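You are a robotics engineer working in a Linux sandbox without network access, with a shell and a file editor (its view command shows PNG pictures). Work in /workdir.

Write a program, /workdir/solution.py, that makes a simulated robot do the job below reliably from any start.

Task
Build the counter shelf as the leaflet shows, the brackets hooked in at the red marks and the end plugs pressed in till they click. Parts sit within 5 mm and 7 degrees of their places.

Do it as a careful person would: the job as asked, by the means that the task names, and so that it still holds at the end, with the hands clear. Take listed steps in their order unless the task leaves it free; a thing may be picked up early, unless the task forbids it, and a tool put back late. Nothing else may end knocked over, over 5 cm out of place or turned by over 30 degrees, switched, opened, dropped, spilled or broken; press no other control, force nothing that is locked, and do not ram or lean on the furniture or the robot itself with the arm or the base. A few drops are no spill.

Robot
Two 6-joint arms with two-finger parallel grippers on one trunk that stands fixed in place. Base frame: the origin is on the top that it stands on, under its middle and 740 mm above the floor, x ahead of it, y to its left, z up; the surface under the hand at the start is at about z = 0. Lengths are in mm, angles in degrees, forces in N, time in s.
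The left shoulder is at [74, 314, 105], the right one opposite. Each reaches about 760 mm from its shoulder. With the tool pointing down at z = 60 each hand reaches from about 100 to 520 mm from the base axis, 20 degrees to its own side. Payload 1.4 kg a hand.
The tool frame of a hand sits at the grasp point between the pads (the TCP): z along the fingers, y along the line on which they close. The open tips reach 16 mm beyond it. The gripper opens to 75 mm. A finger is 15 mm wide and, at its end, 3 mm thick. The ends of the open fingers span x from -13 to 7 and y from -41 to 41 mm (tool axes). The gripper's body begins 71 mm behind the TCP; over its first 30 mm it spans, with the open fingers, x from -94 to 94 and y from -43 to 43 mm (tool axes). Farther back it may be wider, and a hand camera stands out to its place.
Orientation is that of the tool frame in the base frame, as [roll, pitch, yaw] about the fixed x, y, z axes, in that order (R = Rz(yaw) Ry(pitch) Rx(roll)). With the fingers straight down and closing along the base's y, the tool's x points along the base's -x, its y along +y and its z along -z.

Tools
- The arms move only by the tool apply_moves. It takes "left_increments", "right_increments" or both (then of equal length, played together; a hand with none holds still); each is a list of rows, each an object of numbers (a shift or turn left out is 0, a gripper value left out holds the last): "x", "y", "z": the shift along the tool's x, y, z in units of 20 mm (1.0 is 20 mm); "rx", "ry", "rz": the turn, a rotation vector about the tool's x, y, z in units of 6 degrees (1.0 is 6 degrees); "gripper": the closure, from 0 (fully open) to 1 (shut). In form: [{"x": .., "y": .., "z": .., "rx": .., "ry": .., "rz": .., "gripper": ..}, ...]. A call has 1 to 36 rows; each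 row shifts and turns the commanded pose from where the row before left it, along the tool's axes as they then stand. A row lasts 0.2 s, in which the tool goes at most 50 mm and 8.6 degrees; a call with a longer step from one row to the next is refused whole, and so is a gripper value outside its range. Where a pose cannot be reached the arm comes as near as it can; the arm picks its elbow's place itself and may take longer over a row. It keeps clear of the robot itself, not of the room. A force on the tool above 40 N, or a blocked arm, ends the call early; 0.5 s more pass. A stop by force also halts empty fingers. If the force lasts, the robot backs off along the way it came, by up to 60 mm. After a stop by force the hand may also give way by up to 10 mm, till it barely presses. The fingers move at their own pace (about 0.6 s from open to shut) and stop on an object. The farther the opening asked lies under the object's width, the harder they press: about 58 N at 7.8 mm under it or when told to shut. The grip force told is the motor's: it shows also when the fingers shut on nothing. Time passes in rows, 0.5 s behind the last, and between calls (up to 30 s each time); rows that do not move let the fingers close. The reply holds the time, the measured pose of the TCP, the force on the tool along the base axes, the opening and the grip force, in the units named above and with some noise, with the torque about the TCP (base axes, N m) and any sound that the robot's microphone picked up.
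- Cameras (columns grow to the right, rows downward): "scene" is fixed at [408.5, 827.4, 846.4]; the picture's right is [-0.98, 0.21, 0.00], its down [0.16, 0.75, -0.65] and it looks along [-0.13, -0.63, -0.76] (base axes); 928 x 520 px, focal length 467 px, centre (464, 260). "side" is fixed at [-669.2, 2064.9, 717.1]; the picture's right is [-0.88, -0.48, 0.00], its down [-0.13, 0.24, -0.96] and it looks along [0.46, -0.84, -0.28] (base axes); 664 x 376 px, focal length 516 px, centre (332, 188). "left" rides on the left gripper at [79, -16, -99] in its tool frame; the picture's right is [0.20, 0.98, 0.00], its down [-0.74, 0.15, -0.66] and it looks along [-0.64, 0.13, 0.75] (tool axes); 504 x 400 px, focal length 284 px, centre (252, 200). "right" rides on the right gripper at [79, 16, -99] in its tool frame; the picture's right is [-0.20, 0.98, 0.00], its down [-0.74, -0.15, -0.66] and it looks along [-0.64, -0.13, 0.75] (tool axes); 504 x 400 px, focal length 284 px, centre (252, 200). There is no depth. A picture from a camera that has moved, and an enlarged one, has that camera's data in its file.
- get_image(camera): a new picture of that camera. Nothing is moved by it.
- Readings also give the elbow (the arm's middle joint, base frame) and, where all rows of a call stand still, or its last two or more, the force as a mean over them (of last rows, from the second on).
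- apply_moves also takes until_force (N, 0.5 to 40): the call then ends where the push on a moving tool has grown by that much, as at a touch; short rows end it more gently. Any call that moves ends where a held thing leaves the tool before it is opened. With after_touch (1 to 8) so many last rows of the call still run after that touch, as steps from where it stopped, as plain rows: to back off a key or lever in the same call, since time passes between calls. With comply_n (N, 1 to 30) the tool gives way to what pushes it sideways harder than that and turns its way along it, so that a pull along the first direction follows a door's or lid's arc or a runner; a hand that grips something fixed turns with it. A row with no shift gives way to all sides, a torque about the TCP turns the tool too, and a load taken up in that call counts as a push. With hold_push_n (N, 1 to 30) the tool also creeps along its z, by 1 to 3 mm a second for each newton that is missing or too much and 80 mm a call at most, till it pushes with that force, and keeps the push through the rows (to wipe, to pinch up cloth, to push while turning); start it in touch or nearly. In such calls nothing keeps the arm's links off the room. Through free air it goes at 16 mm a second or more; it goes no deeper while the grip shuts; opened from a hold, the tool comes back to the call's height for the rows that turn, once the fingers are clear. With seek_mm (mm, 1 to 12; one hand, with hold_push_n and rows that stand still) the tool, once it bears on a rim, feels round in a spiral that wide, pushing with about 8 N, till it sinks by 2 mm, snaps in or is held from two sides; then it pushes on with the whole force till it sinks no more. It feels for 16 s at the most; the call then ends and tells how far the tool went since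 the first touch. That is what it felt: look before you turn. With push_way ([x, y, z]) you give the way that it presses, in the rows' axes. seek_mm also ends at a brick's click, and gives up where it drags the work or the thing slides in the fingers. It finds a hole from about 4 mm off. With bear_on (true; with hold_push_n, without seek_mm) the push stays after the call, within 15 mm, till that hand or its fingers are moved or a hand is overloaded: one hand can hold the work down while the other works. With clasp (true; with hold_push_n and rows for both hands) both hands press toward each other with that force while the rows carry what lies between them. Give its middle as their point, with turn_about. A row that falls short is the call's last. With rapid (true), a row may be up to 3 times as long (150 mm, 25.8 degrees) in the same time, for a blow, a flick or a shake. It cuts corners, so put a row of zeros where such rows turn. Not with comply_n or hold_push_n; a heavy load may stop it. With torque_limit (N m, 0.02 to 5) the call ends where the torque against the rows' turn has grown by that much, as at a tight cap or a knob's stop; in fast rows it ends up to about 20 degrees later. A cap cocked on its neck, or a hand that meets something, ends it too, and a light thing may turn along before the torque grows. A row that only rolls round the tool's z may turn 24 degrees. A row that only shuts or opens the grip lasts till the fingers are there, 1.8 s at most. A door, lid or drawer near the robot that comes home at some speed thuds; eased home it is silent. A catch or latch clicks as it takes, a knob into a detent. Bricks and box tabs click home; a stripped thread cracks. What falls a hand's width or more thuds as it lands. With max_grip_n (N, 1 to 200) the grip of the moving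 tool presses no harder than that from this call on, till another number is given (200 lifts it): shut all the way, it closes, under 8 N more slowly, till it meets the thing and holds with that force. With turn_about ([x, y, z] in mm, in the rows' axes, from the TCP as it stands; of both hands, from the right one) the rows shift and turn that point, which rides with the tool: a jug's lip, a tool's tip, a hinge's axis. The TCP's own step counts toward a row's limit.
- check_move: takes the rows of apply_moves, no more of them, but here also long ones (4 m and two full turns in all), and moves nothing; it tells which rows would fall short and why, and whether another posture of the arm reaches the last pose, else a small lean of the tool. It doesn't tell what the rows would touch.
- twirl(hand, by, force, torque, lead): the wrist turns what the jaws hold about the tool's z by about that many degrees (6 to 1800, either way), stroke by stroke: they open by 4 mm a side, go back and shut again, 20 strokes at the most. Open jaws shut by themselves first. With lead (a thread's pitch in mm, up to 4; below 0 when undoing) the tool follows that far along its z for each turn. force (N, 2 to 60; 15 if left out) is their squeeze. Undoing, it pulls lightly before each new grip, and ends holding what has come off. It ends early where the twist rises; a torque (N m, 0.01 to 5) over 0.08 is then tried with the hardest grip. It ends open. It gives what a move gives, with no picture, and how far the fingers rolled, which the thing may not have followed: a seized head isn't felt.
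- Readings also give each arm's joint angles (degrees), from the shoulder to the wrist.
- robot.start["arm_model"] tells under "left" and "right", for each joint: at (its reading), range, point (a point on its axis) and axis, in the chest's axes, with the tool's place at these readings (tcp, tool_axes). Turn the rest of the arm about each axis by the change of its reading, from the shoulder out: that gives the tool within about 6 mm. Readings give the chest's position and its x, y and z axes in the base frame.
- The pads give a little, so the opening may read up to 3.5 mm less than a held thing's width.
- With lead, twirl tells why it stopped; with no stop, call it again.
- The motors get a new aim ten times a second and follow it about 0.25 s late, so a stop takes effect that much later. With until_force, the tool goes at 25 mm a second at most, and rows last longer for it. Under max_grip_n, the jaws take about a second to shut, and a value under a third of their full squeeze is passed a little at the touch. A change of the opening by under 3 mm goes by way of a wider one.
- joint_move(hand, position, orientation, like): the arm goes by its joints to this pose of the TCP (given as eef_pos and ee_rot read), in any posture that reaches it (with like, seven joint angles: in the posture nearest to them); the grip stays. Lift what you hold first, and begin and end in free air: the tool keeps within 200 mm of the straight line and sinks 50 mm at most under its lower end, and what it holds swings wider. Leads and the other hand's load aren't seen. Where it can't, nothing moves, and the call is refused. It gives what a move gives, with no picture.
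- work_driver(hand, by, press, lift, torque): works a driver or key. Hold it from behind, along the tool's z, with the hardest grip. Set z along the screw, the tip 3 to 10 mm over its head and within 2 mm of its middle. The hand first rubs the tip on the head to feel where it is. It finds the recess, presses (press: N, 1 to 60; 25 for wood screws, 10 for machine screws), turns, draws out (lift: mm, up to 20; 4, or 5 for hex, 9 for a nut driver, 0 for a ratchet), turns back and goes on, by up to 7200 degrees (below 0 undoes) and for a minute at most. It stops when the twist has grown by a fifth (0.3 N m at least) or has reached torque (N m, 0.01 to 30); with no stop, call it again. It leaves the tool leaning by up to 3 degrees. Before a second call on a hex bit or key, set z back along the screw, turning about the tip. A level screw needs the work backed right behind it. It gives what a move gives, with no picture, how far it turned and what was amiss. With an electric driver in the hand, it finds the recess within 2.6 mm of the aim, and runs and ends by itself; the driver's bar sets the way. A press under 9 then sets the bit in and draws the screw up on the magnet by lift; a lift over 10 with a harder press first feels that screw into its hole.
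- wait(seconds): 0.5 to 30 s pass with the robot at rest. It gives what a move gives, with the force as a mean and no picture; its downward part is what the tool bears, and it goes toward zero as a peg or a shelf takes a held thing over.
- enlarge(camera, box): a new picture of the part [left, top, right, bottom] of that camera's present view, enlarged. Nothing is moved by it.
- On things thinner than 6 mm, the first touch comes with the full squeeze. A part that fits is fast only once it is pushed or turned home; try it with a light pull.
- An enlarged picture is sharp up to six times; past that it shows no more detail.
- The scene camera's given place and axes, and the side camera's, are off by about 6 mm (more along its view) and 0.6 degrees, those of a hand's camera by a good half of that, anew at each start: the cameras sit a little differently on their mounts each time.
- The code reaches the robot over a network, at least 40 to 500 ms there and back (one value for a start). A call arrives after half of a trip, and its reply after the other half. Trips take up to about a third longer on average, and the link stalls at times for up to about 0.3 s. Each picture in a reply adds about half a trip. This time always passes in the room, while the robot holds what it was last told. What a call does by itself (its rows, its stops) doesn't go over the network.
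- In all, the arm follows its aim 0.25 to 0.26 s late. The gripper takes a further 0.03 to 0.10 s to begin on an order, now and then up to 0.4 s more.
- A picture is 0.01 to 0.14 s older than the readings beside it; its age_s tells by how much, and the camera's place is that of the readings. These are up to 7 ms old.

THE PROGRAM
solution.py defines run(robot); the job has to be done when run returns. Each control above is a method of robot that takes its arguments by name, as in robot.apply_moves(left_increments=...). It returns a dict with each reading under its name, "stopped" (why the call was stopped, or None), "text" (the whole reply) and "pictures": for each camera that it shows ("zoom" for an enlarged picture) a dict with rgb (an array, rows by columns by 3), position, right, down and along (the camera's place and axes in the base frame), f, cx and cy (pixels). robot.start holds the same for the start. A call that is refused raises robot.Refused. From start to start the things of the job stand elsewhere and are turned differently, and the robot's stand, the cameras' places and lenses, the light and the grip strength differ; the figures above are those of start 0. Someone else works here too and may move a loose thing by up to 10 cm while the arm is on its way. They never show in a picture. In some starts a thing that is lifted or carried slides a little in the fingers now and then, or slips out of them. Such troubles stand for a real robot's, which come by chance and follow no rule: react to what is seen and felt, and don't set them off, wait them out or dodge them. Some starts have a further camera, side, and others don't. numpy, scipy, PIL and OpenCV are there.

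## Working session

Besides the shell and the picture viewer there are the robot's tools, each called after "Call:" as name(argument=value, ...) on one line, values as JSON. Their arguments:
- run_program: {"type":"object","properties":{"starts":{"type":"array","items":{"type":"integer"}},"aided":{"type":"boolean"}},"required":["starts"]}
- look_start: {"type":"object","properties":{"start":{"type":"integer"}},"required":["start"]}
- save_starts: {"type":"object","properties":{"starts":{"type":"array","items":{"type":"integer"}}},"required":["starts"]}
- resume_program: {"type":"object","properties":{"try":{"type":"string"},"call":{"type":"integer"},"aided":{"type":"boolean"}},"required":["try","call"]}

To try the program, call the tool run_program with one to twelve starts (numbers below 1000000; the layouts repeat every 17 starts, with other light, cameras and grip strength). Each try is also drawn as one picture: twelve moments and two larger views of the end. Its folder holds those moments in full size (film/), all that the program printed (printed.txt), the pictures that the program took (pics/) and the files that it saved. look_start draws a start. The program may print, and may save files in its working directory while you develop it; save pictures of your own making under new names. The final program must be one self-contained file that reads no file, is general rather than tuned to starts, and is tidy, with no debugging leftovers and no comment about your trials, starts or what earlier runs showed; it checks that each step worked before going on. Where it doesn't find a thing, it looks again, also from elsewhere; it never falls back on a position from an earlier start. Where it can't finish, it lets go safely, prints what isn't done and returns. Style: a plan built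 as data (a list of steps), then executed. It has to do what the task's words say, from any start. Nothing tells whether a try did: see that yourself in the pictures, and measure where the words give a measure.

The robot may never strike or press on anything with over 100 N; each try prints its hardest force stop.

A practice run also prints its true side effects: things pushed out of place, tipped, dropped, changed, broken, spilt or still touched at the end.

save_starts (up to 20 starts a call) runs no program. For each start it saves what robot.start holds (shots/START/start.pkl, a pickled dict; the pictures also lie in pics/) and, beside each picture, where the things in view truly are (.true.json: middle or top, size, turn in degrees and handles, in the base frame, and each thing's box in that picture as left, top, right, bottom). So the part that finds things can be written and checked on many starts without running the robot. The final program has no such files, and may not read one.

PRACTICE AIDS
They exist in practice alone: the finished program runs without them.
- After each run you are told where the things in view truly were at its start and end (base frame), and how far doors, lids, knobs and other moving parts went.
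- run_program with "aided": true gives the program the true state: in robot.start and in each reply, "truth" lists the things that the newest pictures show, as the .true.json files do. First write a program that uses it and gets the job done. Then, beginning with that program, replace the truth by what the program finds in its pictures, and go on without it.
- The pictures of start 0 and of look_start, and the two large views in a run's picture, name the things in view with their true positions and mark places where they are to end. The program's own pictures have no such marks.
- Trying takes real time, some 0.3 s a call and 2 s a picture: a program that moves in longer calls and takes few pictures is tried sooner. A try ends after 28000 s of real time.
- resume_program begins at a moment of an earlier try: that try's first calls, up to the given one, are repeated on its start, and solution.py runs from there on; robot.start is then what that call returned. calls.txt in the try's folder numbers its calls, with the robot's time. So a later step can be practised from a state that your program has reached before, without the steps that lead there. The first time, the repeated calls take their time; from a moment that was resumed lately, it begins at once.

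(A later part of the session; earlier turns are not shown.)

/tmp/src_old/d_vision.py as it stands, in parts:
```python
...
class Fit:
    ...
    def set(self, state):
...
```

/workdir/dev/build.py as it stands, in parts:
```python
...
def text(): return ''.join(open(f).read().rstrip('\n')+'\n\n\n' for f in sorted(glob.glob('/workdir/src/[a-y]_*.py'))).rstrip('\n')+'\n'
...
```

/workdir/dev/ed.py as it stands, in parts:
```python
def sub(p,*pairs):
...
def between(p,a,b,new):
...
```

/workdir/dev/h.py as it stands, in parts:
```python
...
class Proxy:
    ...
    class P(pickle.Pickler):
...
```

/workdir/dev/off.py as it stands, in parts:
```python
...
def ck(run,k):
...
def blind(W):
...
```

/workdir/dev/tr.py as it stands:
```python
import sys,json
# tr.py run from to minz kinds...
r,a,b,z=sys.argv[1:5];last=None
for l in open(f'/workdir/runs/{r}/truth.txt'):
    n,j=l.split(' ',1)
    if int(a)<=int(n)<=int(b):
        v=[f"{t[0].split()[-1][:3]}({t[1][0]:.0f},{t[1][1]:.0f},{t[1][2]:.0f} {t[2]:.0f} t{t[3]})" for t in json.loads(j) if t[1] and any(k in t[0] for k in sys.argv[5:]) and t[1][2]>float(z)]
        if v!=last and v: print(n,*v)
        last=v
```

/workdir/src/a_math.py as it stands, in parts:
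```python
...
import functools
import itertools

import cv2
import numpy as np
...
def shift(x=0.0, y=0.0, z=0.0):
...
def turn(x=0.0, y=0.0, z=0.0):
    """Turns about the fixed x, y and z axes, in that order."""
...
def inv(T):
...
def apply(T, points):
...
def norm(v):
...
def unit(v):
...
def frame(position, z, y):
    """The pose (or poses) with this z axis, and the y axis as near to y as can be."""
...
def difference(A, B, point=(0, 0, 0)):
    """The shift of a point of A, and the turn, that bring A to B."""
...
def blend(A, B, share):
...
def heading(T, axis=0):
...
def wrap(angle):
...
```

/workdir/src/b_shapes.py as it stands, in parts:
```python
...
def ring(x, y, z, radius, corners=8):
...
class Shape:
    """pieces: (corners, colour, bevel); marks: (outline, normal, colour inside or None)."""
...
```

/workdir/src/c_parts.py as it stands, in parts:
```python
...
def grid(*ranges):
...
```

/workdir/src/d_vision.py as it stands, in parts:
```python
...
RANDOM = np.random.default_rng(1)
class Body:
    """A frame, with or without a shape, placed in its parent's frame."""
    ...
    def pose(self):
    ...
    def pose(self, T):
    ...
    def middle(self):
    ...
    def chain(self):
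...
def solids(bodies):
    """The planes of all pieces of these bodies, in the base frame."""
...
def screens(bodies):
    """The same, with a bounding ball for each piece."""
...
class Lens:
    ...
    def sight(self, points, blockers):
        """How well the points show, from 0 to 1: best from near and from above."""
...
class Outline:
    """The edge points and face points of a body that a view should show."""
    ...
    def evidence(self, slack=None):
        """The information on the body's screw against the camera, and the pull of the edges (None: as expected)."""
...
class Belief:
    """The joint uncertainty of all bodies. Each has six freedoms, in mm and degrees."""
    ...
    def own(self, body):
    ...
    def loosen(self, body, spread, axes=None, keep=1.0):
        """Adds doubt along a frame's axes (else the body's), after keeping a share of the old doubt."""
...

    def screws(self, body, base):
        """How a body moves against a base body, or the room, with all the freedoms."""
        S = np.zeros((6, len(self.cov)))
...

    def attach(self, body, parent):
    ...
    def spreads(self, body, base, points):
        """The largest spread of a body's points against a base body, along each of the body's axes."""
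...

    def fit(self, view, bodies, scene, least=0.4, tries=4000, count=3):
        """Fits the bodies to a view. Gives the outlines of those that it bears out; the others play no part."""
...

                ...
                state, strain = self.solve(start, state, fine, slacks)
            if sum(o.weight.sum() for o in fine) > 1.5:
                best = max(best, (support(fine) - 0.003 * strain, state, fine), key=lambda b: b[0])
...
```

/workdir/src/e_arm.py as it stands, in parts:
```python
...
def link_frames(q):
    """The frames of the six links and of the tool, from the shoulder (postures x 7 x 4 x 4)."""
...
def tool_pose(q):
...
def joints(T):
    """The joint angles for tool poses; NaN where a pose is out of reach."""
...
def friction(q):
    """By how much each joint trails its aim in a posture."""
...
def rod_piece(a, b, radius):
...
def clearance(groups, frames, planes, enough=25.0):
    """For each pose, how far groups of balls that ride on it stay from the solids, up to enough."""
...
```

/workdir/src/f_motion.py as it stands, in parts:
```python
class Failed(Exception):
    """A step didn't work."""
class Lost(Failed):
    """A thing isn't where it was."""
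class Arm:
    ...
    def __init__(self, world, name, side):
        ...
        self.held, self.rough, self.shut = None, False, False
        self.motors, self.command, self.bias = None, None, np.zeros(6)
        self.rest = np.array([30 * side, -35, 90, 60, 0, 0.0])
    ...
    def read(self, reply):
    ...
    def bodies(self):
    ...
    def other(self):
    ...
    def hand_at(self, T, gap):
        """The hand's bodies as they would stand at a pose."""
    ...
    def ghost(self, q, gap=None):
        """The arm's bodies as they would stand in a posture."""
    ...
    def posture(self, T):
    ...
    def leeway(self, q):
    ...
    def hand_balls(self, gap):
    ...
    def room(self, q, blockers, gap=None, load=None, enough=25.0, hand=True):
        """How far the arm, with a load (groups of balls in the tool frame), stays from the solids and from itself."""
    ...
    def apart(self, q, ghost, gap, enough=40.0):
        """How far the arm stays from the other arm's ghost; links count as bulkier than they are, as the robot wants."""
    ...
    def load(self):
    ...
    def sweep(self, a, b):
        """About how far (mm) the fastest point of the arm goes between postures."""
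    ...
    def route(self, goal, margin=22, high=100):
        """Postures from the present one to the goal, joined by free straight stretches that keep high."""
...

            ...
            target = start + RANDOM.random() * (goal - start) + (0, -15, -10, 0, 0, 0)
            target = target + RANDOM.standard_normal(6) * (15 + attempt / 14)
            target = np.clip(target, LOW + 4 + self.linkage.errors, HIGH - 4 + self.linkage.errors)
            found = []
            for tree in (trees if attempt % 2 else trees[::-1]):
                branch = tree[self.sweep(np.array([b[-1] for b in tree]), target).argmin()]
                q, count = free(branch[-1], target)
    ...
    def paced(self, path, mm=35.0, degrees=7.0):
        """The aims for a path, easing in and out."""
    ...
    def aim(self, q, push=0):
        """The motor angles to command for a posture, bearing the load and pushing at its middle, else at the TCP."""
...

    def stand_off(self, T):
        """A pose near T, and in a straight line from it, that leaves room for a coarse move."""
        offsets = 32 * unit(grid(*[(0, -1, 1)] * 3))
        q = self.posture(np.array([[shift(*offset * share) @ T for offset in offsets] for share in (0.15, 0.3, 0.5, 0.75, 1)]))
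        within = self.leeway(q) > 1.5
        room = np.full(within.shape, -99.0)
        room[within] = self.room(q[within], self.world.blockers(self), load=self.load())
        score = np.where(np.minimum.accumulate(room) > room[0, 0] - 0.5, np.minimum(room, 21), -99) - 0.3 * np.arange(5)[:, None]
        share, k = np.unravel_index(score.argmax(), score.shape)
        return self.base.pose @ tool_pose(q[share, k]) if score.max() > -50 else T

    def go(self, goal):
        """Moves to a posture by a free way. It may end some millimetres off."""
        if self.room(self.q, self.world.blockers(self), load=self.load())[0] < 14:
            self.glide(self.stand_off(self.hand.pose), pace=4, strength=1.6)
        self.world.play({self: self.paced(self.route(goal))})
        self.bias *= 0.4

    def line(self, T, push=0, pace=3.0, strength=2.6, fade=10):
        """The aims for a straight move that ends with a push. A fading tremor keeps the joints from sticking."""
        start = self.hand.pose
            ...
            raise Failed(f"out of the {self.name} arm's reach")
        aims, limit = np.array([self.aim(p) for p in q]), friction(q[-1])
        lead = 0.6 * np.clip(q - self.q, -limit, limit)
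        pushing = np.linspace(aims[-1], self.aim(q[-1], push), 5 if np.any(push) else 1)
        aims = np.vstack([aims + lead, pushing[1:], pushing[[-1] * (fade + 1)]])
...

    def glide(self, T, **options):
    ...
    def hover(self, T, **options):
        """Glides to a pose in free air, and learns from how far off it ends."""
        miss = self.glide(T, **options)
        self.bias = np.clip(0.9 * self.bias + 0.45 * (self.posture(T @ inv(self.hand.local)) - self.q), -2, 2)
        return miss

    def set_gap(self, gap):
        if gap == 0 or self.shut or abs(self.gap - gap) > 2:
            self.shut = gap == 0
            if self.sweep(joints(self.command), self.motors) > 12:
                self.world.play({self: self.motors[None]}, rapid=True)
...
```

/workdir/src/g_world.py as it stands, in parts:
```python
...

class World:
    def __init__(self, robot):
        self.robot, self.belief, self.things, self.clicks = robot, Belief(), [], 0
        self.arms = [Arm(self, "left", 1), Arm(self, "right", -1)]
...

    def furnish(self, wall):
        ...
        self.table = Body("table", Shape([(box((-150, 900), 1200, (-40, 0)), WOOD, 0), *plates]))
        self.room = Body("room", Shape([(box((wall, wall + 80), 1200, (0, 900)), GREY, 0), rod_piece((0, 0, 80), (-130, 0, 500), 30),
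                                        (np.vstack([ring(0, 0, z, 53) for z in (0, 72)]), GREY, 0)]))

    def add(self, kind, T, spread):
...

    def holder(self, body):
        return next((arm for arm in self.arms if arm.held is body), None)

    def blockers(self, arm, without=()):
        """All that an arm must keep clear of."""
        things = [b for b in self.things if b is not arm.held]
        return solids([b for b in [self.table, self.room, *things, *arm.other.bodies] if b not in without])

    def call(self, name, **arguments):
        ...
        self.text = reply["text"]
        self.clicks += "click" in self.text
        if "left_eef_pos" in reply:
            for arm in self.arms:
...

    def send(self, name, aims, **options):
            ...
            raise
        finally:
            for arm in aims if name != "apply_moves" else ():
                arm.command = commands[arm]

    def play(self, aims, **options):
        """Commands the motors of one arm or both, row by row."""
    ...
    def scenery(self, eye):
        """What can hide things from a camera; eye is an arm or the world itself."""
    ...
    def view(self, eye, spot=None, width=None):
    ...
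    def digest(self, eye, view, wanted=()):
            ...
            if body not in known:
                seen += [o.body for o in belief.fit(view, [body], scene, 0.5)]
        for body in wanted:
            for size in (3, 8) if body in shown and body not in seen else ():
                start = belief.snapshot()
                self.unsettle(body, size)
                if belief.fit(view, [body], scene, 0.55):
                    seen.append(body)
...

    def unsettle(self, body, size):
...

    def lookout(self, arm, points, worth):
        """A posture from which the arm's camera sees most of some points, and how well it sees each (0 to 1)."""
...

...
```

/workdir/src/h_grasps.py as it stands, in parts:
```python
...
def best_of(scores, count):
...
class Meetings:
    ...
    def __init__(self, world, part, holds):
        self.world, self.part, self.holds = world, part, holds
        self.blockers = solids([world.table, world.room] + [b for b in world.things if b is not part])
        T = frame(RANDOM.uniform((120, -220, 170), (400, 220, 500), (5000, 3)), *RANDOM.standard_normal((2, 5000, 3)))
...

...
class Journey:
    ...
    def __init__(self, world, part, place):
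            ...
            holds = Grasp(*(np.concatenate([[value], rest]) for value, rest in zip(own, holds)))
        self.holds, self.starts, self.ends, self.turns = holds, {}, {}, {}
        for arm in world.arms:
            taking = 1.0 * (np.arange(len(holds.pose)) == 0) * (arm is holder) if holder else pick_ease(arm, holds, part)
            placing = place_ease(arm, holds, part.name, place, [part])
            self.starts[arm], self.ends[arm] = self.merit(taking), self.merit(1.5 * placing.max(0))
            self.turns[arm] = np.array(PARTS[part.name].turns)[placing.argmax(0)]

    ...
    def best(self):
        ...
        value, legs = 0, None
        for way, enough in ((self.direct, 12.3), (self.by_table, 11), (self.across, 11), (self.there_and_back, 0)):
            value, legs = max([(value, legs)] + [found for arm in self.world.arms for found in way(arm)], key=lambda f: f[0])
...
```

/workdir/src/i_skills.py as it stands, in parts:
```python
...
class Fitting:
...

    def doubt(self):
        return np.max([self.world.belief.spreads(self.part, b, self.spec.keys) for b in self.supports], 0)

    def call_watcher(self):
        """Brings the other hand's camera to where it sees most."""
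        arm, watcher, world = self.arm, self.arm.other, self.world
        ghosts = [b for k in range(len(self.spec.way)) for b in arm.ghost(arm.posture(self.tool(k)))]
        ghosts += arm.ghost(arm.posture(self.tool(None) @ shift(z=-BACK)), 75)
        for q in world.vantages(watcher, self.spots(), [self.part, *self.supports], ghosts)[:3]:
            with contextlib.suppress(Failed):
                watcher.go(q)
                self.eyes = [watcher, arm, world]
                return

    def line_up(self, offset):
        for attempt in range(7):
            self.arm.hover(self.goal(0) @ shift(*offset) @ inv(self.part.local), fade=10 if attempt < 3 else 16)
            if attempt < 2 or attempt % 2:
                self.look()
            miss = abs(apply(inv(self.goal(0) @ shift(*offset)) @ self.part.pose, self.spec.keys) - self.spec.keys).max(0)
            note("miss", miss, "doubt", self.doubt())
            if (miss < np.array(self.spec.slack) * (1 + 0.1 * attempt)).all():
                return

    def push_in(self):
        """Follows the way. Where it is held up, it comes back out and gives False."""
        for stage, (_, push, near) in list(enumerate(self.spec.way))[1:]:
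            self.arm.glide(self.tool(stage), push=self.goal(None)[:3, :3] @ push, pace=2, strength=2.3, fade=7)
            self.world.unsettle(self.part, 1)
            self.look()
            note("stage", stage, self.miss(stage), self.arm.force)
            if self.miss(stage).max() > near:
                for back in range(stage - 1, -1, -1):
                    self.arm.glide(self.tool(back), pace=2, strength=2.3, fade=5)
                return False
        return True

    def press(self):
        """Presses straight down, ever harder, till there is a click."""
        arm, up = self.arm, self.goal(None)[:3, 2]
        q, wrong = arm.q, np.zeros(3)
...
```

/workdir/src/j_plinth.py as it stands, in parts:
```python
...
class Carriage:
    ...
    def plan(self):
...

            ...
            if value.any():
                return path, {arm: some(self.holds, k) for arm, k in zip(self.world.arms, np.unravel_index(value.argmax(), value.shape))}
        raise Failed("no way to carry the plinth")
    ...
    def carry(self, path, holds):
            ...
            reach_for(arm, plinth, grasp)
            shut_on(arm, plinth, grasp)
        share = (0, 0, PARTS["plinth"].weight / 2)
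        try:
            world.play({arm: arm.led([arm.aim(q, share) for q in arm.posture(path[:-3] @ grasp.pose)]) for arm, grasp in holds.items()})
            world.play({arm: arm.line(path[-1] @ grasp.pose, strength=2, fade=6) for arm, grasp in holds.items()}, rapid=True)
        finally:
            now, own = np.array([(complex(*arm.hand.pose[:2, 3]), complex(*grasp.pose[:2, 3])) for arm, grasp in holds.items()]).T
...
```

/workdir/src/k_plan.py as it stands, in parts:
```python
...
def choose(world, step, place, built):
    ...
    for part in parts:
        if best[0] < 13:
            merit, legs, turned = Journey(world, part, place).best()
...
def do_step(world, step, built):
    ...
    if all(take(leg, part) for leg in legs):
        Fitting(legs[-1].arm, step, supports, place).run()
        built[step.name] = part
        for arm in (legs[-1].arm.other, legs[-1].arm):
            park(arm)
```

```bash
cd /workdir; export OMP_NUM_THREADS=1; cat > /tmp/t.py <<'E'
exec(open('/workdir/dev/off.py').read())
W,built=ck('024_start30','p');P=built['plinth'];P.pose=level(172.4,96,0,164.5);L,R=W.arms
C=Carriage(W,P);path,holds=C.plan();print(path[-1][:2,3],heading(path[-1]),len(path),[(g.pose[:3,3].round(),g.pose[:3,2].round(1),g.pose[:3,0].round(1)) for g in holds.values()])
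pl=W.room.shape.planes
for k,T in list(enumerate(path))[::2]:
    q=[a.posture(T@g.pose) for a,g in holds.items()];fr=L.base.pose@link_frames(q[0])
    print(k+1,(T@holds[L].pose)[:3,3].round(),'hand rod/base',[clearance(L.hand_balls(30),fr[:,6],pl[i:i+1],80).round()[0] for i in(1,2)],'links',[min(clearance(L.balls[j],fr[:,j],pl[i:i+1],80)[0] for j in range(1,5)).round() for i in (1,2)],'apart',L.apart(q[0],R.ghost(q[1],30),30,80).round(),q[0].round())
E
python3 /tmp/t.py;  grep "^39[23] " runs/024_start30/text.txt | tail -1 | grep -o "left_eef_pos[^|]*|[^|]*\|left_joint[^|]*\|right_joint[^|]*" ;grep -B3 "c393 REACH" runs/024_start30/log.txt | cut -c1-100 | head -3
```

```text
[218.  60.] -165.00000000000003 54 [(array([119.,  55.,  58.]), array([ 0.2,  0. , -1. ]), array([1. , 0. , 0.2])), (array([-120.,   58.,   57.]), array([ 0. , -0.5, -0.9]), array([ 0. ,  0.9, -0.5]))]
1 [43. 75. 58.] hand rod/base [np.int64(26), np.int64(11)] links [np.int64(73), np.int64(79)] apart [51] [-79.  -1. 124.  62. -10. -63.]
3 [43. 75. 74.] hand rod/base [np.int64(27), np.int64(12)] links [np.int64(77), np.int64(80)] apart [51] [-79.  -2. 121.  66. -10. -63.]
5 [42. 76. 85.] hand rod/base [np.int64(28), np.int64(13)] links [np.int64(79), np.int64(80)] apart [51] [-79.  -3. 119.  68. -10. -64.]
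7 [42. 81. 88.] hand rod/base [np.int64(34), np.int64(17)] links [np.int64(80), np.int64(80)] apart [51] [-79.  -4. 120.  69. -10. -64.]
9 [46. 85. 88.] hand rod/base [np.int64(38), np.int64(22)] links [np.int64(80), np.int64(80)] apart [51] [-78.  -5. 120.  69. -10. -63.]
11 [51. 86. 88.] hand rod/base [np.int64(38), np.int64(26)] links [np.int64(80), np.int64(80)] apart [51] [-77.  -5. 120.  70. -10. -61.]
13 [57. 86. 88.] hand rod/base [np.int64(38), np.int64(30)] links [np.int64(80), np.int64(80)] apart [50] [-75.  -4. 120.  70. -10. -60.]
15 [63. 86. 88.] hand rod/base [np.int64(38), np.int64(33)] links [np.int64(80), np.int64(80)] apart [50] [-74.  -4. 119.  70.  -9. -58.]
17 [69. 86. 88.] hand rod/base [np.int64(40), np.int64(37)] links [np.int64(80), np.int64(80)] apart [49] [-73.  -3. 119.  70.  -9. -57.]
19 [75. 86. 88.] hand rod/base [np.int64(44), np.int64(41)] links [np.int64(80), np.int64(80)] apart [48] [-71.  -3. 119.  70.  -9. -56.]
21 [81. 86. 88.] hand rod/base [np.int64(48), np.int64(46)] links [np.int64(80), np.int64(80)] apart [47] [-70.  -2. 118.  70.  -9. -54.]
23 [87. 86. 88.] hand rod/base [np.int64(52), np.int64(48)] links [np.int64(80), np.int64(80)] apart [46] [-69.  -2. 118.  71.  -9. -53.]
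25 [93. 83. 88.] hand rod/base [np.int64(53), np.int64(48)] links [np.int64(80), np.int64(80)] apart [44] [-67.  -1. 117.  71.  -9. -53.]
27 [98. 75. 88.] hand rod/base [np.int64(48), np.int64(48)] links [np.int64(80), np.int64(80)] apart [44] [-67.   0. 116.  70.  -9. -56.]
29 [103.  70.  88.] hand rod/base [np.int64(46), np.int64(48)] links [np.int64(80), np.int64(80)] apart [44] [-66.   1. 115.  70.  -9. -57.]
31 [109.  67.  88.] hand rod/base [np.int64(47), np.int64(53)] links [np.int64(80), np.int64(80)] apart [44] [-64.   2. 114.  70.  -9. -58.]
33 [114.  57.  88.] hand rod/base [np.int64(41), np.int64(55)] links [np.int64(80), np.int64(80)] apart [42] [-64.   3. 113.  70. -10. -61.]
35 [118.  44.  88.] hand rod/base [np.int64(39), np.int64(60)] links [np.int64(80), np.int64(80)] apart [37] [-64.   5. 111.  69. -10. -64.]
37 [121.  32.  88.] hand rod/base [np.int64(44), np.int64(63)] links [np.int64(80), np.int64(80)] apart [31] [-64.   6. 109.  69. -10. -68.]
39 [121.  25.  88.] hand rod/base [np.int64(45), np.int64(60)] links [np.int64(80), np.int64(80)] apart [28] [-64.   7. 108.  68. -10. -71.]
41 [119.  17.  88.] hand rod/base [np.int64(44), np.int64(58)] links [np.int64(80), np.int64(80)] apart [26] [-65.   8. 107.  68. -10. -73.]
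43 [119.   5.  88.] hand rod/base [np.int64(44), np.int64(58)] links [np.int64(80), np.int64(80)] apart [27] [-66.  11. 104.  68. -10. -74.]
45 [121.  -7.  88.] hand rod/base [np.int64(46), np.int64(59)] links [np.int64(80), np.int64(80)] apart [26] [-67.  13. 102.  69. -11. -75.]
47 [124. -18.  88.] hand rod/base [np.int64(57), np.int64(62)] links [np.int64(80), np.int64(80)] apart [22] [-67.  14. 100.  68. -11. -79.]
49 [124. -23.  88.] hand rod/base [np.int64(63), np.int64(61)] links [np.int64(80), np.int64(80)] apart [19] [-67.  14. 100.  68. -11. -82.]
51 [120. -24.  83.] hand rod/base [np.int64(60), np.int64(57)] links [np.int64(80), np.int64(80)] apart [21] [-68.  14. 101.  67. -11. -83.]
53 [118. -24.  68.] hand rod/base [np.int64(56), np.int64(54)] links [np.int64(80), np.int64(80)] apart [22] [-68.  15. 104.  63. -11. -83.]
left_eef_pos: [55.3, 151.6, 127.4] | left_ee_rot: [-178.8, 23.2, 75.9] 
left_joint angles: [87.7, -39.6, 0.0, 130.2, 67.4, 82.4, -15.1] 
right_joint angles: [47.3, -6.3, 0.0, 149.2, -11.8, 19.1, 54.1] 
  658 c390   pic132 left 0.1s pli0.9 bra0.9 upr1.0
  658 c391   pic133 scene 0.1s pli0.6 upr1.0 plu0.8 lef0.8
  658 c391 stage 1 [1.0 0.7 0.1] [-0.4 0.7 -1.0]
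```

```bash
cd /workdir; export OMP_NUM_THREADS=1; python3 - <<'E'
s=open('/tmp/t.py').read()
s=s.replace("for k,T in list(enumerate(path))[::2]:","""aw=C.places-C.now();costs,prev=dijkstra(C.graph,False,norm(np.c_[aw[:,:3],3*abs(wrap(aw[:,3]))]).argmin(),True)
nodes=[norm(C.places-(230,0,0,-180)).argmin()]
while prev[nodes[0]]>=0: nodes.insert(0,prev[nodes[0]])
path=C.path(nodes)[:-3];path=path[np.round(np.linspace(0,1,31)[1:]*(len(path)-1)).astype(int)]
for k,T in list(enumerate(path))[3:26:2]:""").replace(".round()[0] for",".round()[0].item() for").replace(".round() for i",".round().item() for i")
open('/tmp/t.py','w').write(s)
E
python3 /tmp/t.py | tail -12; grep "^115 " runs/024_start30/text.txt | cut -c1-600
```

```text
4 [43. 84. 88.] hand rod/base [36, 20] links [80, 80] apart [51] [-79.  -5. 120.  69. -10. -63.]
6 [51. 86. 88.] hand rod/base [38, 26] links [80, 80] apart [51] [-77.  -5. 120.  70. -10. -61.]
8 [63. 86. 88.] hand rod/base [38, 33] links [80, 80] apart [50] [-74.  -4. 119.  70.  -9. -58.]
10 [72. 86. 88.] hand rod/base [42, 39] links [80, 80] apart [48] [-72.  -3. 119.  70.  -9. -56.]
12 [84. 86. 88.] hand rod/base [50, 48] links [80, 80] apart [46] [-69.  -2. 118.  71.  -9. -54.]
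14 [93. 83. 88.] hand rod/base [53, 48] links [80, 80] apart [44] [-67.  -1. 117.  71.  -9. -53.]
16 [103.  70.  88.] hand rod/base [46, 48] links [80, 80] apart [44] [-66.   1. 115.  70.  -9. -57.]
18 [112.  63.  88.] hand rod/base [45, 54] links [80, 80] apart [43] [-64.   2. 114.  70.  -9. -59.]
20 [117.  38.  88.] hand rod/base [38, 58] links [80, 80] apart [37] [-65.   6. 109.  69. -10. -64.]
22 [117.  20.  88.] hand rod/base [38, 58] links [80, 80] apart [35] [-66.  10. 106.  69. -10. -66.]
24 [117.  -4.  88.] hand rod/base [39, 58] links [80, 80] apart [31] [-68.  14. 100.  70. -10. -68.]
26 [117. -22.  88.] hand rod/base [41, 58] links [80, 80] apart [31] [-69.  18.  95.  71. -10. -69.]
115 check_move left hand would fall short: row 7, 8, 9, 10, 12, 14, 16, 18, 20 (row 7: the arm would meet the robot's body; short by 17.0 mm and 5.0 degrees; no clear posture reaches the last pose from here; it does with the tool turned by [-14.0, 4.0, 3.0] degrees about the base axes)
```

```bash
cd /workdir; ls runs/024_start30 | head -30 | tr '\n' ' '; sed -n '113,117p' runs/024_start30/calls.txt | cut -c1-200; grep "^11[34] " runs/024_start30/text.txt | grep -o "^[0-9]* [a-z_]*\|left_eef_pos[^|]*|[^|]*\|left_joint[^|]*\|right_joint[^|]*\|right_eef_pos[^|]*"; grep -A8 "carry to .230" runs/024_start30/log.txt | cut -c1-120 | grep -v "  pic"
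```

```text
calls.txt ck_0.pkl ck_1.pkl ck_2.pkl ck_3.pkl ck_4.pkl ck_5.pkl ck_6.pkl ck_p.pkl film film.png log.txt o pics printed.txt rec.pkl solution.py survey.pkl text.txt truth.txt 113 218.7 s apply_moves
114 219.0 s get_image
115 219.6 s check_move
116 219.9 s check_move
117 224.5 s apply_moves
113 apply_moves
left_eef_pos: [41.2, 68.3, 89.4] | left_ee_rot: [-178.3, -10.5, 164.9] 
left_joint angles: [77.7, -2.4, 0.0, 117.6, 68.1, 79.9, 62.5] 
right_eef_pos: [254.2, -421.4, 373.0] 
right_joint angles: [-28.6, -35.6, 0.0, 89.5, 60.6, 94.3, -1.2] 
114 get_image
  207 c108 carry to [230.0 0.0] 180.00 z 30.00 (119.0, [0.2, 0.0, -1.0], 30.7) (-120.0, [0.0, -0.5, -0.9], 37.0)
  213 c110     mv l 21 lag [0.4 -0.8 -0.6 -1.6 0.9 1.2] F [0.7 1.3 0.3]
  213 c111 pre [1.1 -1.9 30.3 -0.3 0.2 0.2]
  219 c113     mv l 19 lag [0.1 0.3 0.1 0.5 0.1 0.2] F [-0.8 0.4 0.0]
  219 c114 pre [-0.2 3.1 0.4 0.6 0.1 -0.2]
  219 c115 REACH check_move ["left hand would fall short: row 7, 8, 9, 10, 12, 14, 16, 18, 20 (row 7: the arm would meet
  219 c115     mv l 20 lag [1.1 -0.8 -4.9 7.1 0.2 1.4] F [-0.8 0.4 0.0]
```

```bash
cd /workdir; export OMP_NUM_THREADS=1
cat > /tmp/e.py <<'E'
exec(open('/workdir/dev/ed.py').read())
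sub('d_vision.py','def fit(self, view, bodies, scene, least=0.4, tries=4000, count=3):','def fit(self, view, bodies, scene, least=0.4, evidence=1.5, tries=4000, count=3):',
 'for o in fine) > 1.5:','for o in fine) > evidence:',
 '''    def screws(self, body, base):
''','''    def forget(self, body):
        if body in self.bodies:
            self.cov = np.delete(np.delete(self.cov, self.own(body), 0), self.own(body), 1)
            self.bodies.remove(body)

    def screws(self, body, base):
''')
sub('g_world.py','self.robot, self.belief, self.things, self.clicks = robot, Belief(), [], 0','self.robot, self.belief, self.things, self.clicked = robot, Belief(), [], False',
 '''        self.clicks += "click" in self.text
''','''        for sound in re.findall("snap|click|pop", self.text.partition("heard:")[2]):
            self.clicked = sound != "pop"
''',
 '''        self.room = Body("room", Shape([(box((wall, wall + 80), 1200, (0, 900)), GREY, 0), rod_piece((0, 0, 80), (-130, 0, 500), 30),
                                        (np.vstack([ring(0, 0, z, 53) for z in (0, 72)]), GREY, 0)]))
''','''        self.room = Body("room", Shape([(box((wall, wall + 80), 1200, (0, 900)), GREY, 0), *trunk(0)]))
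        self.guard = Body("guard", Shape(trunk(11)))
''','class World:','''def trunk(margin):
    return [rod_piece((0, 0, 80), (-130, 0, 500), 30 + margin), (np.vstack([ring(0, 0, z, 53 + margin) for z in (0, 72 + margin)]), GREY, 0)]


class World:''','[self.table, self.room, *things,','[self.table, self.room, self.guard, *things,',
 '''belief.fit(view, [body], scene, 0.5)]
        for body in wanted:
            for size in (3, 8) if body in shown and body not in seen else ():
''','''belief.fit(view, [body], scene, 0.5, 3)]
        for body in wanted:
            for size in (3, 8) if body in shown and body not in seen and not self.is_built(body) else ():
''','belief.fit(view, [body], scene, 0.55):','belief.fit(view, [body], scene, 0.55, 3):',
 '''    def blockers(self''','''    def is_built(self, body):
        """Whether it bears another part, or is borne by one."""
        return body.parent in self.things or any(b.parent is body for b in self.things)

    def blockers(self''')
sub('a_math.py','import itertools\n','import itertools\nimport re\n')
between('g_world.py','    def lookout(',None,'''    def viewpoints(self, arm, targets, span, rise, ghosts=(), count=40):
        """Free postures in which the arm's camera looks at one of the targets; rise favours those from above."""
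        found, others = np.zeros((0, 6)), solids([*arm.other.bodies, *ghosts])
        for spare in (15, 10, 5, 0):
            way = unit(RANDOM.standard_normal((6000, 3)) + (0, 0, rise * (0.5 + spare / 30)))
            eyes = targets[RANDOM.integers(len(targets), size=6000)] + way * RANDOM.uniform(span[0], span[1] + 150 - 10 * spare, (6000, 1))
            q = arm.posture(frame(eyes, -way, RANDOM.standard_normal((6000, 3))) @ turn(x=-17) @ inv(arm.camera.local))
            q = q[(arm.leeway(q) > 3) & (eyes[:, 2] > 60)][:400]
            q = q[arm.room(q, self.blockers(arm), enough=45) > 24 + spare] if len(q) else q
            q = q[arm.room(q, others, enough=65) > 42 + spare] if len(q) else q
            found = np.vstack([found, q])[:count]
            if len(found) > count / 2:
                break
        return found

    def previews(self, arm, q):
        """For each posture, the lens and what would screen its view."""
        lens, others = copy.copy(arm.lens), screens([b for b in self.scenery(arm) if b not in arm.bodies])
        for T in arm.base.pose @ tool_pose(q):
            lens.camera, hand = Body("camera", None, T @ arm.camera.local), arm.hand_at(T, arm.gap)
            yield lens, [np.vstack(pair) for pair in zip(others, screens(hand[:1] + hand[2:]))]

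    def lookouts(self, arm, points, worth):
        """Postures from which the arm's camera sees most of some points, with what that is worth, the best first."""
        q = self.viewpoints(arm, points[RANDOM.choice(len(points), 500, p=worth / worth.sum())], (230, 450), 1.8, count=60)
        values = np.array([lens.sight(points, hiding) @ worth for lens, hiding in self.previews(arm, q)]) / (1 + arm.sweep(q, arm.q) / 6000)
        return [(values[k], arm, q[k]) for k in np.argsort(-values)[:3]]

    def vantages(self, arm, spots, bodies, ghosts=()):
        """Postures from which the arm's camera tells where the bodies are at some spots, the best first."""
        q, costs = self.viewpoints(arm, np.vstack([spots, np.mean(spots, 0)]), (130, 330), 0.5, ghosts), []
        for lens, hiding in self.previews(arm, q):
            cost = 0.0
            for body in bodies:
                at_spot = screws(shift(*min(spots, key=lambda s: norm(s - body.middle))))
                info = at_spot.T @ Outline(lens, body, hiding, 120).evidence()[0] @ at_spot
                spread = np.diag(np.linalg.inv(info + np.eye(6) / 4))
                cost += spread[:3].sum() + 0.5 * spread[3:].sum()
            costs.append(cost)
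        return q[np.argsort(np.array(costs) * (1 + arm.sweep(q, arm.q) / 3000))][:3]

    def send_to(self, arm, postures):
        """Moves an arm to the first of some postures that it can get to. Gives whether there was one."""
        for q in postures:
            with contextlib.suppress(Failed):
                arm.go(q)
                return True
        return False
''')
between('f_motion.py','    def stand_off(','    def line(','''    def stand_off(self, T):
        """A pose near T, and in a straight line from it, that leaves room for a coarse move."""
        lengths, ways = np.array([5, 10, 16, 24, 32, 44, 58, 74]), unit(grid(*[(0, -1, 1)] * 3))
        ways = np.vstack([ways, -T[:3, 2]])
        q = self.posture(np.array([[shift(*way * length) @ T for way in ways] for length in lengths]))
        within = self.leeway(q) > 1.5
        room = np.full(within.shape, -99.0)
        room[within] = self.room(q[within], self.world.blockers(self), load=self.load())
        score = np.where(np.minimum.accumulate(room) > room[0, 0] - 0.5, np.minimum(room, 21), -99) - 0.06 * lengths[:, None]
        length, way = np.unravel_index(score.argmax(), score.shape)
        return self.base.pose @ tool_pose(q[length, way]) if score.max() > -50 else T

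    def go(self, goal):
        """Moves to a posture by a free way. It may end some millimetres off."""
        if self.room(self.q, self.world.blockers(self), load=self.load())[0] < 14:
            self.glide(self.stand_off(self.hand.pose), pace=4, strength=1.6, fade=4)
        self.world.play({self: self.paced(self.route(goal))})
        self.bias *= 0.4

''')
sub('f_motion.py','''            target = target + RANDOM.standard_normal(6) * (15 + attempt / 14)
''','''            target = target + RANDOM.standard_normal(6) * (15 + attempt / 14)
            if attempt % 3 == 2:
                tree = trees[1 - attempt % 2]
                target = tree[RANDOM.integers(len(tree))][-1] + RANDOM.standard_normal(6) * (5, 5, 6, 9, 9, 12)
''','''        miss = self.glide(T, **options)
        self.bias = np.clip(0.9 * self.bias + 0.45 * (self.posture(T @ inv(self.hand.local)) - self.q), -2, 2)
        return miss
''','''        miss = self.glide(T, **options)
        self.learn(T)
        return miss

    def learn(self, T, share=0.45):
        off = np.nan_to_num(self.posture(T @ inv(self.hand.local)) - self.q)
        self.bias = np.clip(0.9 * self.bias + share * off, -2.5, 2.5)
''','''        """Glides to a pose in free air, and learns from how far off it ends."""''','''        """Glides to a pose in free air, and aims the better from now on for how far off it ends."""''')
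sub('h_grasps.py','''            self.starts[arm], self.ends[arm] = self.merit(taking), self.merit(1.5 * placing.max(0))
''','''            crossing = np.clip(-arm.side * (place[1, 3] - site_y) / 200, 0, 0.5)
            self.starts[arm], self.ends[arm] = self.merit(taking), self.merit(1.5 * placing.max(0)) - crossing
''','''        self.holds, self.starts, self.ends, self.turns = holds, {}, {}, {}
''','''        self.holds, self.starts, self.ends, self.turns = holds, {}, {}, {}
        site_y = world.find("plinth")[0].middle[1]
''','solids([world.table, world.room] + [b','solids([world.table, world.room, world.guard] + [b','(self.direct, 12.3)','(self.direct, 12)')
sub('g_world.py','    def holder(self','''    def find(self, kind):
        return [b for b in self.things if b.name == kind]

    def remove(self, body):
        self.belief.forget(body)
        self.things.remove(body)

    def holder(self''')
sub('k_plan.py','if best[0] < 13:','if best[0] < 12.4:')
between('i_skills.py','    def doubt(self):',None,'''    def doubt(self):
        """How unsure the key points are, each against the nearest part that is to bear it."""
        keys = self.spec.keys
        nearest = np.argmin([norm(apply(self.part.pose, keys) - b.middle) for b in self.supports], 0)
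        return np.max([self.world.belief.spreads(self.part, self.supports[k], keys[nearest == k]) for k in set(nearest)], 0)

    def call_watcher(self):
        """Brings the other hand's camera to where it sees most."""
        arm, watcher, world = self.arm, self.arm.other, self.world
        ghosts = [b for k in range(len(self.spec.way)) for b in arm.ghost(arm.posture(self.tool(k)))] if arm.held else []
        ghosts += arm.ghost(arm.posture(self.tool(None) @ shift(z=-BACK)), 75) if arm.held else []
        if world.send_to(watcher, world.vantages(watcher, self.spots(), [self.part, *self.supports], ghosts)):
            self.eyes = [watcher, arm, world]
        note("watcher", watcher in self.eyes)

    def line_up(self, offset):
        for attempt in range(7):
            self.arm.hover(self.goal(0) @ shift(*offset) @ inv(self.part.local), fade=10 if attempt < 3 else 16)
            if attempt < 2 or attempt % 2:
                self.look()
            miss = abs(apply(inv(self.goal(0) @ shift(*offset)) @ self.part.pose, self.spec.keys) - self.spec.keys).max(0)
            note("miss", miss, "doubt", self.doubt())
            if (miss < np.array(self.spec.slack) * (1 + 0.1 * attempt)).all():
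                return

    def back_out(self, stage):
        for back in range(stage - 1, -1, -1):
            self.arm.glide(self.tool(back), pace=2, strength=2.3, fade=5)

    def push_in(self):
        """Follows the way. Where it is held up, it comes back out and gives False."""
        for stage, (_, push, near) in list(enumerate(self.spec.way))[1:]:
            self.arm.glide(self.tool(stage), push=self.goal(None)[:3, :3] @ push, pace=2, strength=2.3, fade=7)
            self.world.unsettle(self.part, 1)
            self.look()
            note("stage", stage, self.miss(stage), self.arm.force)
            if self.miss(stage).max() > near and not self.world.clicked:
                self.back_out(stage)
                return False
        return True

    def release(self):
        """Lets go, and gives whether the part stays in its place."""
        world, part = self.world, self.part
        world.belief.attach(part, self.supports[0].chain()[0 if len(self.supports) == 1 else -1])
        part.pose = blend(part.pose, self.goal(None), 0.5)
        let_go(self.arm)
        for again in (False, True):
            if again:
                self.call_watcher()
            world.belief.loosen(part, (1 + again, (1 + again) * 60 / (40 + part.shape.radius)), keep=0)
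            seen = self.look()
            note("final", self.miss(None), difference(part.pose, self.goal(None)), part in seen)
            if part in seen and self.miss(None).max() < 4.8:
                return True
        world.belief.attach(part, None)
        if part not in seen:
            raise Lost(part)
        return False

    def press(self):
        """Presses on the part's top with shut fingers, ever harder till it has clicked."""
        arm, world, up = self.arm, self.world, self.goal(None)[:3, 2]
        arm.set_gap(0)
        arm.shut = False
        tip = min(grid((-6, 6), 0, 15), key=lambda point: arm.hand.pose[:3, :3] @ point @ up)
        T = shift(*apply(self.part.pose, (0, 0, 14)) - apply(arm.hand.pose, tip)) @ arm.hand.pose
        arm.hover(shift(*9 * up) @ T)
        arm.glide(shift(*-2 * up) @ T, push=-2 * up, pace=2, strength=2, fade=4)
        q, sideways = arm.q, np.zeros(3)
        for force in (6, 10, 14, 18, 22, 26):
            if force < 15 or not world.clicked:
                world.play({arm: np.linspace(joints(arm.command), arm.aim(q, -force * up - sideways) + arm.bias, 5)[1:]}, rapid=True)
                sideways += 0.5 * ((arm.force @ up) * up - arm.force)
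                note("press", force, arm.force, world.clicked)
        world.play({arm: np.linspace(joints(arm.command), arm.aim(q), 8)[1:]}, rapid=True)
        arm.glide(shift(*9 * up) @ T @ shift(z=-20), pace=4, strength=2, fade=4)
        return world.clicked

    def run(self):
        arm, world, part = self.arm, self.world, self.part
        world.clicked = False
        approach(arm, self.tool(0))
        check_hold(arm)
        for attempt in range(5):
            for body in self.supports + [part] * (attempt > 0):
                world.unsettle(body, 0.7 + min(attempt, 2))
            self.look()
            note("first", self.miss(0), "doubt", self.doubt())
            if attempt or (self.doubt() > 0.4 * np.array(self.spec.slack)).any():
                self.call_watcher()
                self.look()
            self.line_up(RANDOM.standard_normal(3) * np.minimum(self.spec.slack, 1.5) * 0.25 * max(0, attempt - 1))
            if self.push_in():
                grasp = Grasp(inv(part.local), arm.gap + 0.5, 1, False)
                if self.release():
                    return
                reach_for(arm, part, grasp)
                grip(arm, part, grasp)
                self.back_out(len(self.spec.way))
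        raise Failed(f"the {self.step.name} doesn't go in")
''')
sub('k_plan.py','''        Fitting(legs[-1].arm, step, supports, place).run()
        built[step.name] = part
''','''        fitting = Fitting(legs[-1].arm, step, supports, place)
        fitting.run()
        built[step.name] = part
        if step.kind == "plug" and not any(fitting.press() for _ in range(3)):
            print(f"The {step.name} is in, but no click was heard.")
''')
sub('j_plinth.py','''            world.play({arm: arm.line(path[-1] @ grasp.pose, strength=2, fade=6) for arm, grasp in holds.items()}, rapid=True)
''' .replace('XX',''),'''            for height in (16, 16, -2):
                goals = {arm: shift(z=height) @ path[-1] @ grasp.pose for arm, grasp in holds.items()}
                world.play({arm: arm.line(T, share * (height > 0), strength=2, fade=6) for arm, T in goals.items()}, rapid=True)
                for arm, T in goals.items():
                    note("carry", difference(arm.hand.pose, T), arm.force)
                    arm.learn(T, 0.7 * (height > 0))
''','share = (0, 0, PARTS["plinth"].weight / 2)','share = np.array([0, 0, PARTS["plinth"].weight / 2])','path[:-3] @ grasp.pose','path[path[:, 2, 3] > 14] @ grasp.pose',
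 'np.unravel_index(value.argmax(), value.shape)','np.unravel_index(best_of(3 * value.ravel(), 1)[0], value.shape)')
sub('f_motion.py','''        aims, limit = np.array([self.aim(p) for p in q]), friction(q[-1])
''','''        aims, limit = np.array([self.aim(p, self.carrying) for p in q]), friction(q[-1])
''','self.aim(q[-1], push), 5','self.aim(q[-1], self.carrying + push), 5','self.motors, self.command, self.bias = None, None, np.zeros(6)','self.motors, self.command, self.bias, self.carrying = None, None, np.zeros(6), np.zeros(3)')
sub('j_plinth.py','''        share = np.array([0, 0, PARTS["plinth"].weight / 2])
        try:
''','''            arm.carrying = np.array([0, 0, PARTS["plinth"].weight / 2])
        try:
''','arm.aim(q, share)','arm.aim(q, arm.carrying)','arm.line(T, share * (height > 0), strength','arm.line(T, -arm.carrying * (height < 0), strength','''        finally:
''','''        finally:
            for arm in holds:
                arm.carrying = np.zeros(3)
''','''            shut_on(arm, plinth, grasp)
            arm.carrying = np.array([0, 0, PARTS["plinth"].weight / 2])
''','''            shut_on(arm, plinth, grasp)
        for arm in holds:
            arm.carrying = np.array([0, 0, PARTS["plinth"].weight / 2])
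''')
E
python3 /tmp/e.py; cat dev/t11.py; cd dev; timeout 500 python3 t11.py 1 5 6 11 13 15 2>&1 | cut -c1-220 | tail -30
```

```text
exec(open('/workdir/dev/t1.py').read().split("if __name")[0])
for n in sys.argv[1:]:
    W,built=setup(int(n),False);t=time.time();C=Carriage(W,built['plinth']);print(n,C.now().round(),round(time.time()-t,1))
    for k in range(5):
        if C.stands_well(): break
        try: path,holds=C.plan()
        except Failed as e: print('   FAIL');break
        built['plinth'].pose=path[-1]
        bl=solids([W.room]+[b for b in W.things if b.name!='plinth'])
        print('    ',C.now().round(),len(path),'z',path[:,2,3].max(),'room',clearance(shell(SHAPES['plinth']),path,bl).min().round(),[(g.pose[0,3].round(),g.pose[:3,2].round(1).tolist(),g.width) for a,g in holds.items()].__repr__().replace('np.float64',''),round(time.time()-t))
1 [221.  68.   0.  95.] 2.4
     [176. 108.   0. 165.] 46 z 30.0 room 13.0 [((120.0), [0.0, 0.0, -1.0], (30.7)), ((-120.0), [0.0, -0.2, -1.0], (37.0))] 4
     [ 212.  120.    0. -165.] 38 z 30.0 room 12.0 [((119.0), [0.2, 0.0, -1.0], (30.7)), ((-120.0), [0.0, -0.5, -0.9], (37.0))] 4
     [ 206.  120.    0. -150.] 14 z 30.0 room 13.0 [((-120.0), [0.0, -0.0, -1.0], (37.0)), ((120.0), [0.0, -0.3, -0.9], (37.0))] 5
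     [314.  24.   0. -90.] 76 z 30.0 room 11.0 [((-120.0), [0.0, 0.3, -0.9], (37.0)), ((120.0), [0.0, 0.0, -1.0], (30.7))] 5
5 [250.  97.   0.  79.] 2.3
     [182. 108.   0. 165.] 54 z 30.0 room 13.0 [((120.0), [0.0, 0.0, -1.0], (30.7)), ((-120.0), [0.0, -0.2, -1.0], (37.0))] 4
     [ 212.  120.    0. -165.] 36 z 30.0 room 12.0 [((119.0), [0.2, 0.0, -1.0], (30.7)), ((-120.0), [0.0, -0.5, -0.9], (37.0))] 4
     [ 212.  108.    0. -150.] 14 z 30.0 room 13.0 [((-120.0), [0.0, 0.3, -0.9], (37.0)), ((120.0), [0.0, -0.3, -0.9], (37.0))] 4
     [314.  24.   0. -90.] 72 z 30.0 room 12.0 [((-120.0), [0.0, 0.2, -1.0], (37.0)), ((121.0), [-0.2, 0.0, -1.0], (30.7))] 5
6 [273.  39.   0. 102.] 2.2
     [212. 108.   0. 165.] 56 z 30.0 room 12.0 [((121.0), [-0.2, 0.0, -1.0], (30.7)), ((-120.0), [0.0, -0.5, -0.9], (37.0))] 4
     [ 212.  120.    0. -165.] 26 z 30.0 room 12.0 [((119.0), [0.2, 0.0, -1.0], (30.7)), ((-120.0), [0.0, -0.5, -0.9], (37.0))] 4
     [ 206.  120.    0. -150.] 14 z 30.0 room 13.0 [((-118.0), [-0.3, 0.0, -0.9], (30.7)), ((120.0), [0.0, -0.3, -0.9], (37.0))] 4
     [314.  24.   0. -90.] 76 z 30.0 room 11.0 [((-120.0), [0.0, 0.5, -0.9], (37.0)), ((120.0), [0.0, 0.0, -1.0], (30.7))] 4
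11 [239.   8.   0.  64.] 2.3
     [224. -96.   0.  15.] 44 z 30.0 room 14.0 [((120.0), [0.0, -0.5, -0.9], (37.0)), ((-121.0), [0.2, 0.0, -1.0], (30.7))] 4
     [308.   0.   0. -90.] 88 z 50.0 room 10.0 [((-120.0), [0.0, 0.0, -1.0], (30.7)), ((120.0), [0.0, 0.3, -0.9], (37.0))] 4
13 [232. -39.   0. 112.] 1.9
     [ 206. -108.    0.   15.] 54 z 30.0 room 14.0 [((120.0), [0.0, -0.2, -1.0], (37.0)), ((-120.0), [0.0, 0.0, -1.0], (30.7))] 3
     [314.   0.   0. -90.] 98 z 50.0 room 12.0 [((-120.0), [0.0, 0.0, -1.0], (30.7)), ((120.0), [0.0, 0.3, -0.9], (37.0))] 3
15 [190. -20.   0.  75.] 1.9
     [ 164. -120.    0.   15.] 48 z 30.0 room 13.0 [((120.0), [0.0, -0.3, -0.9], (37.0)), ((-120.0), [0.0, 0.0, -1.0], (30.7))] 3
     [266.   0.   0. -90.] 126 z 50.0 room 8.0 [((-120.0), [0.0, 0.0, -1.0], (30.7)), ((120.0), [0.0, 0.5, -0.9], (37.0))] 3
```

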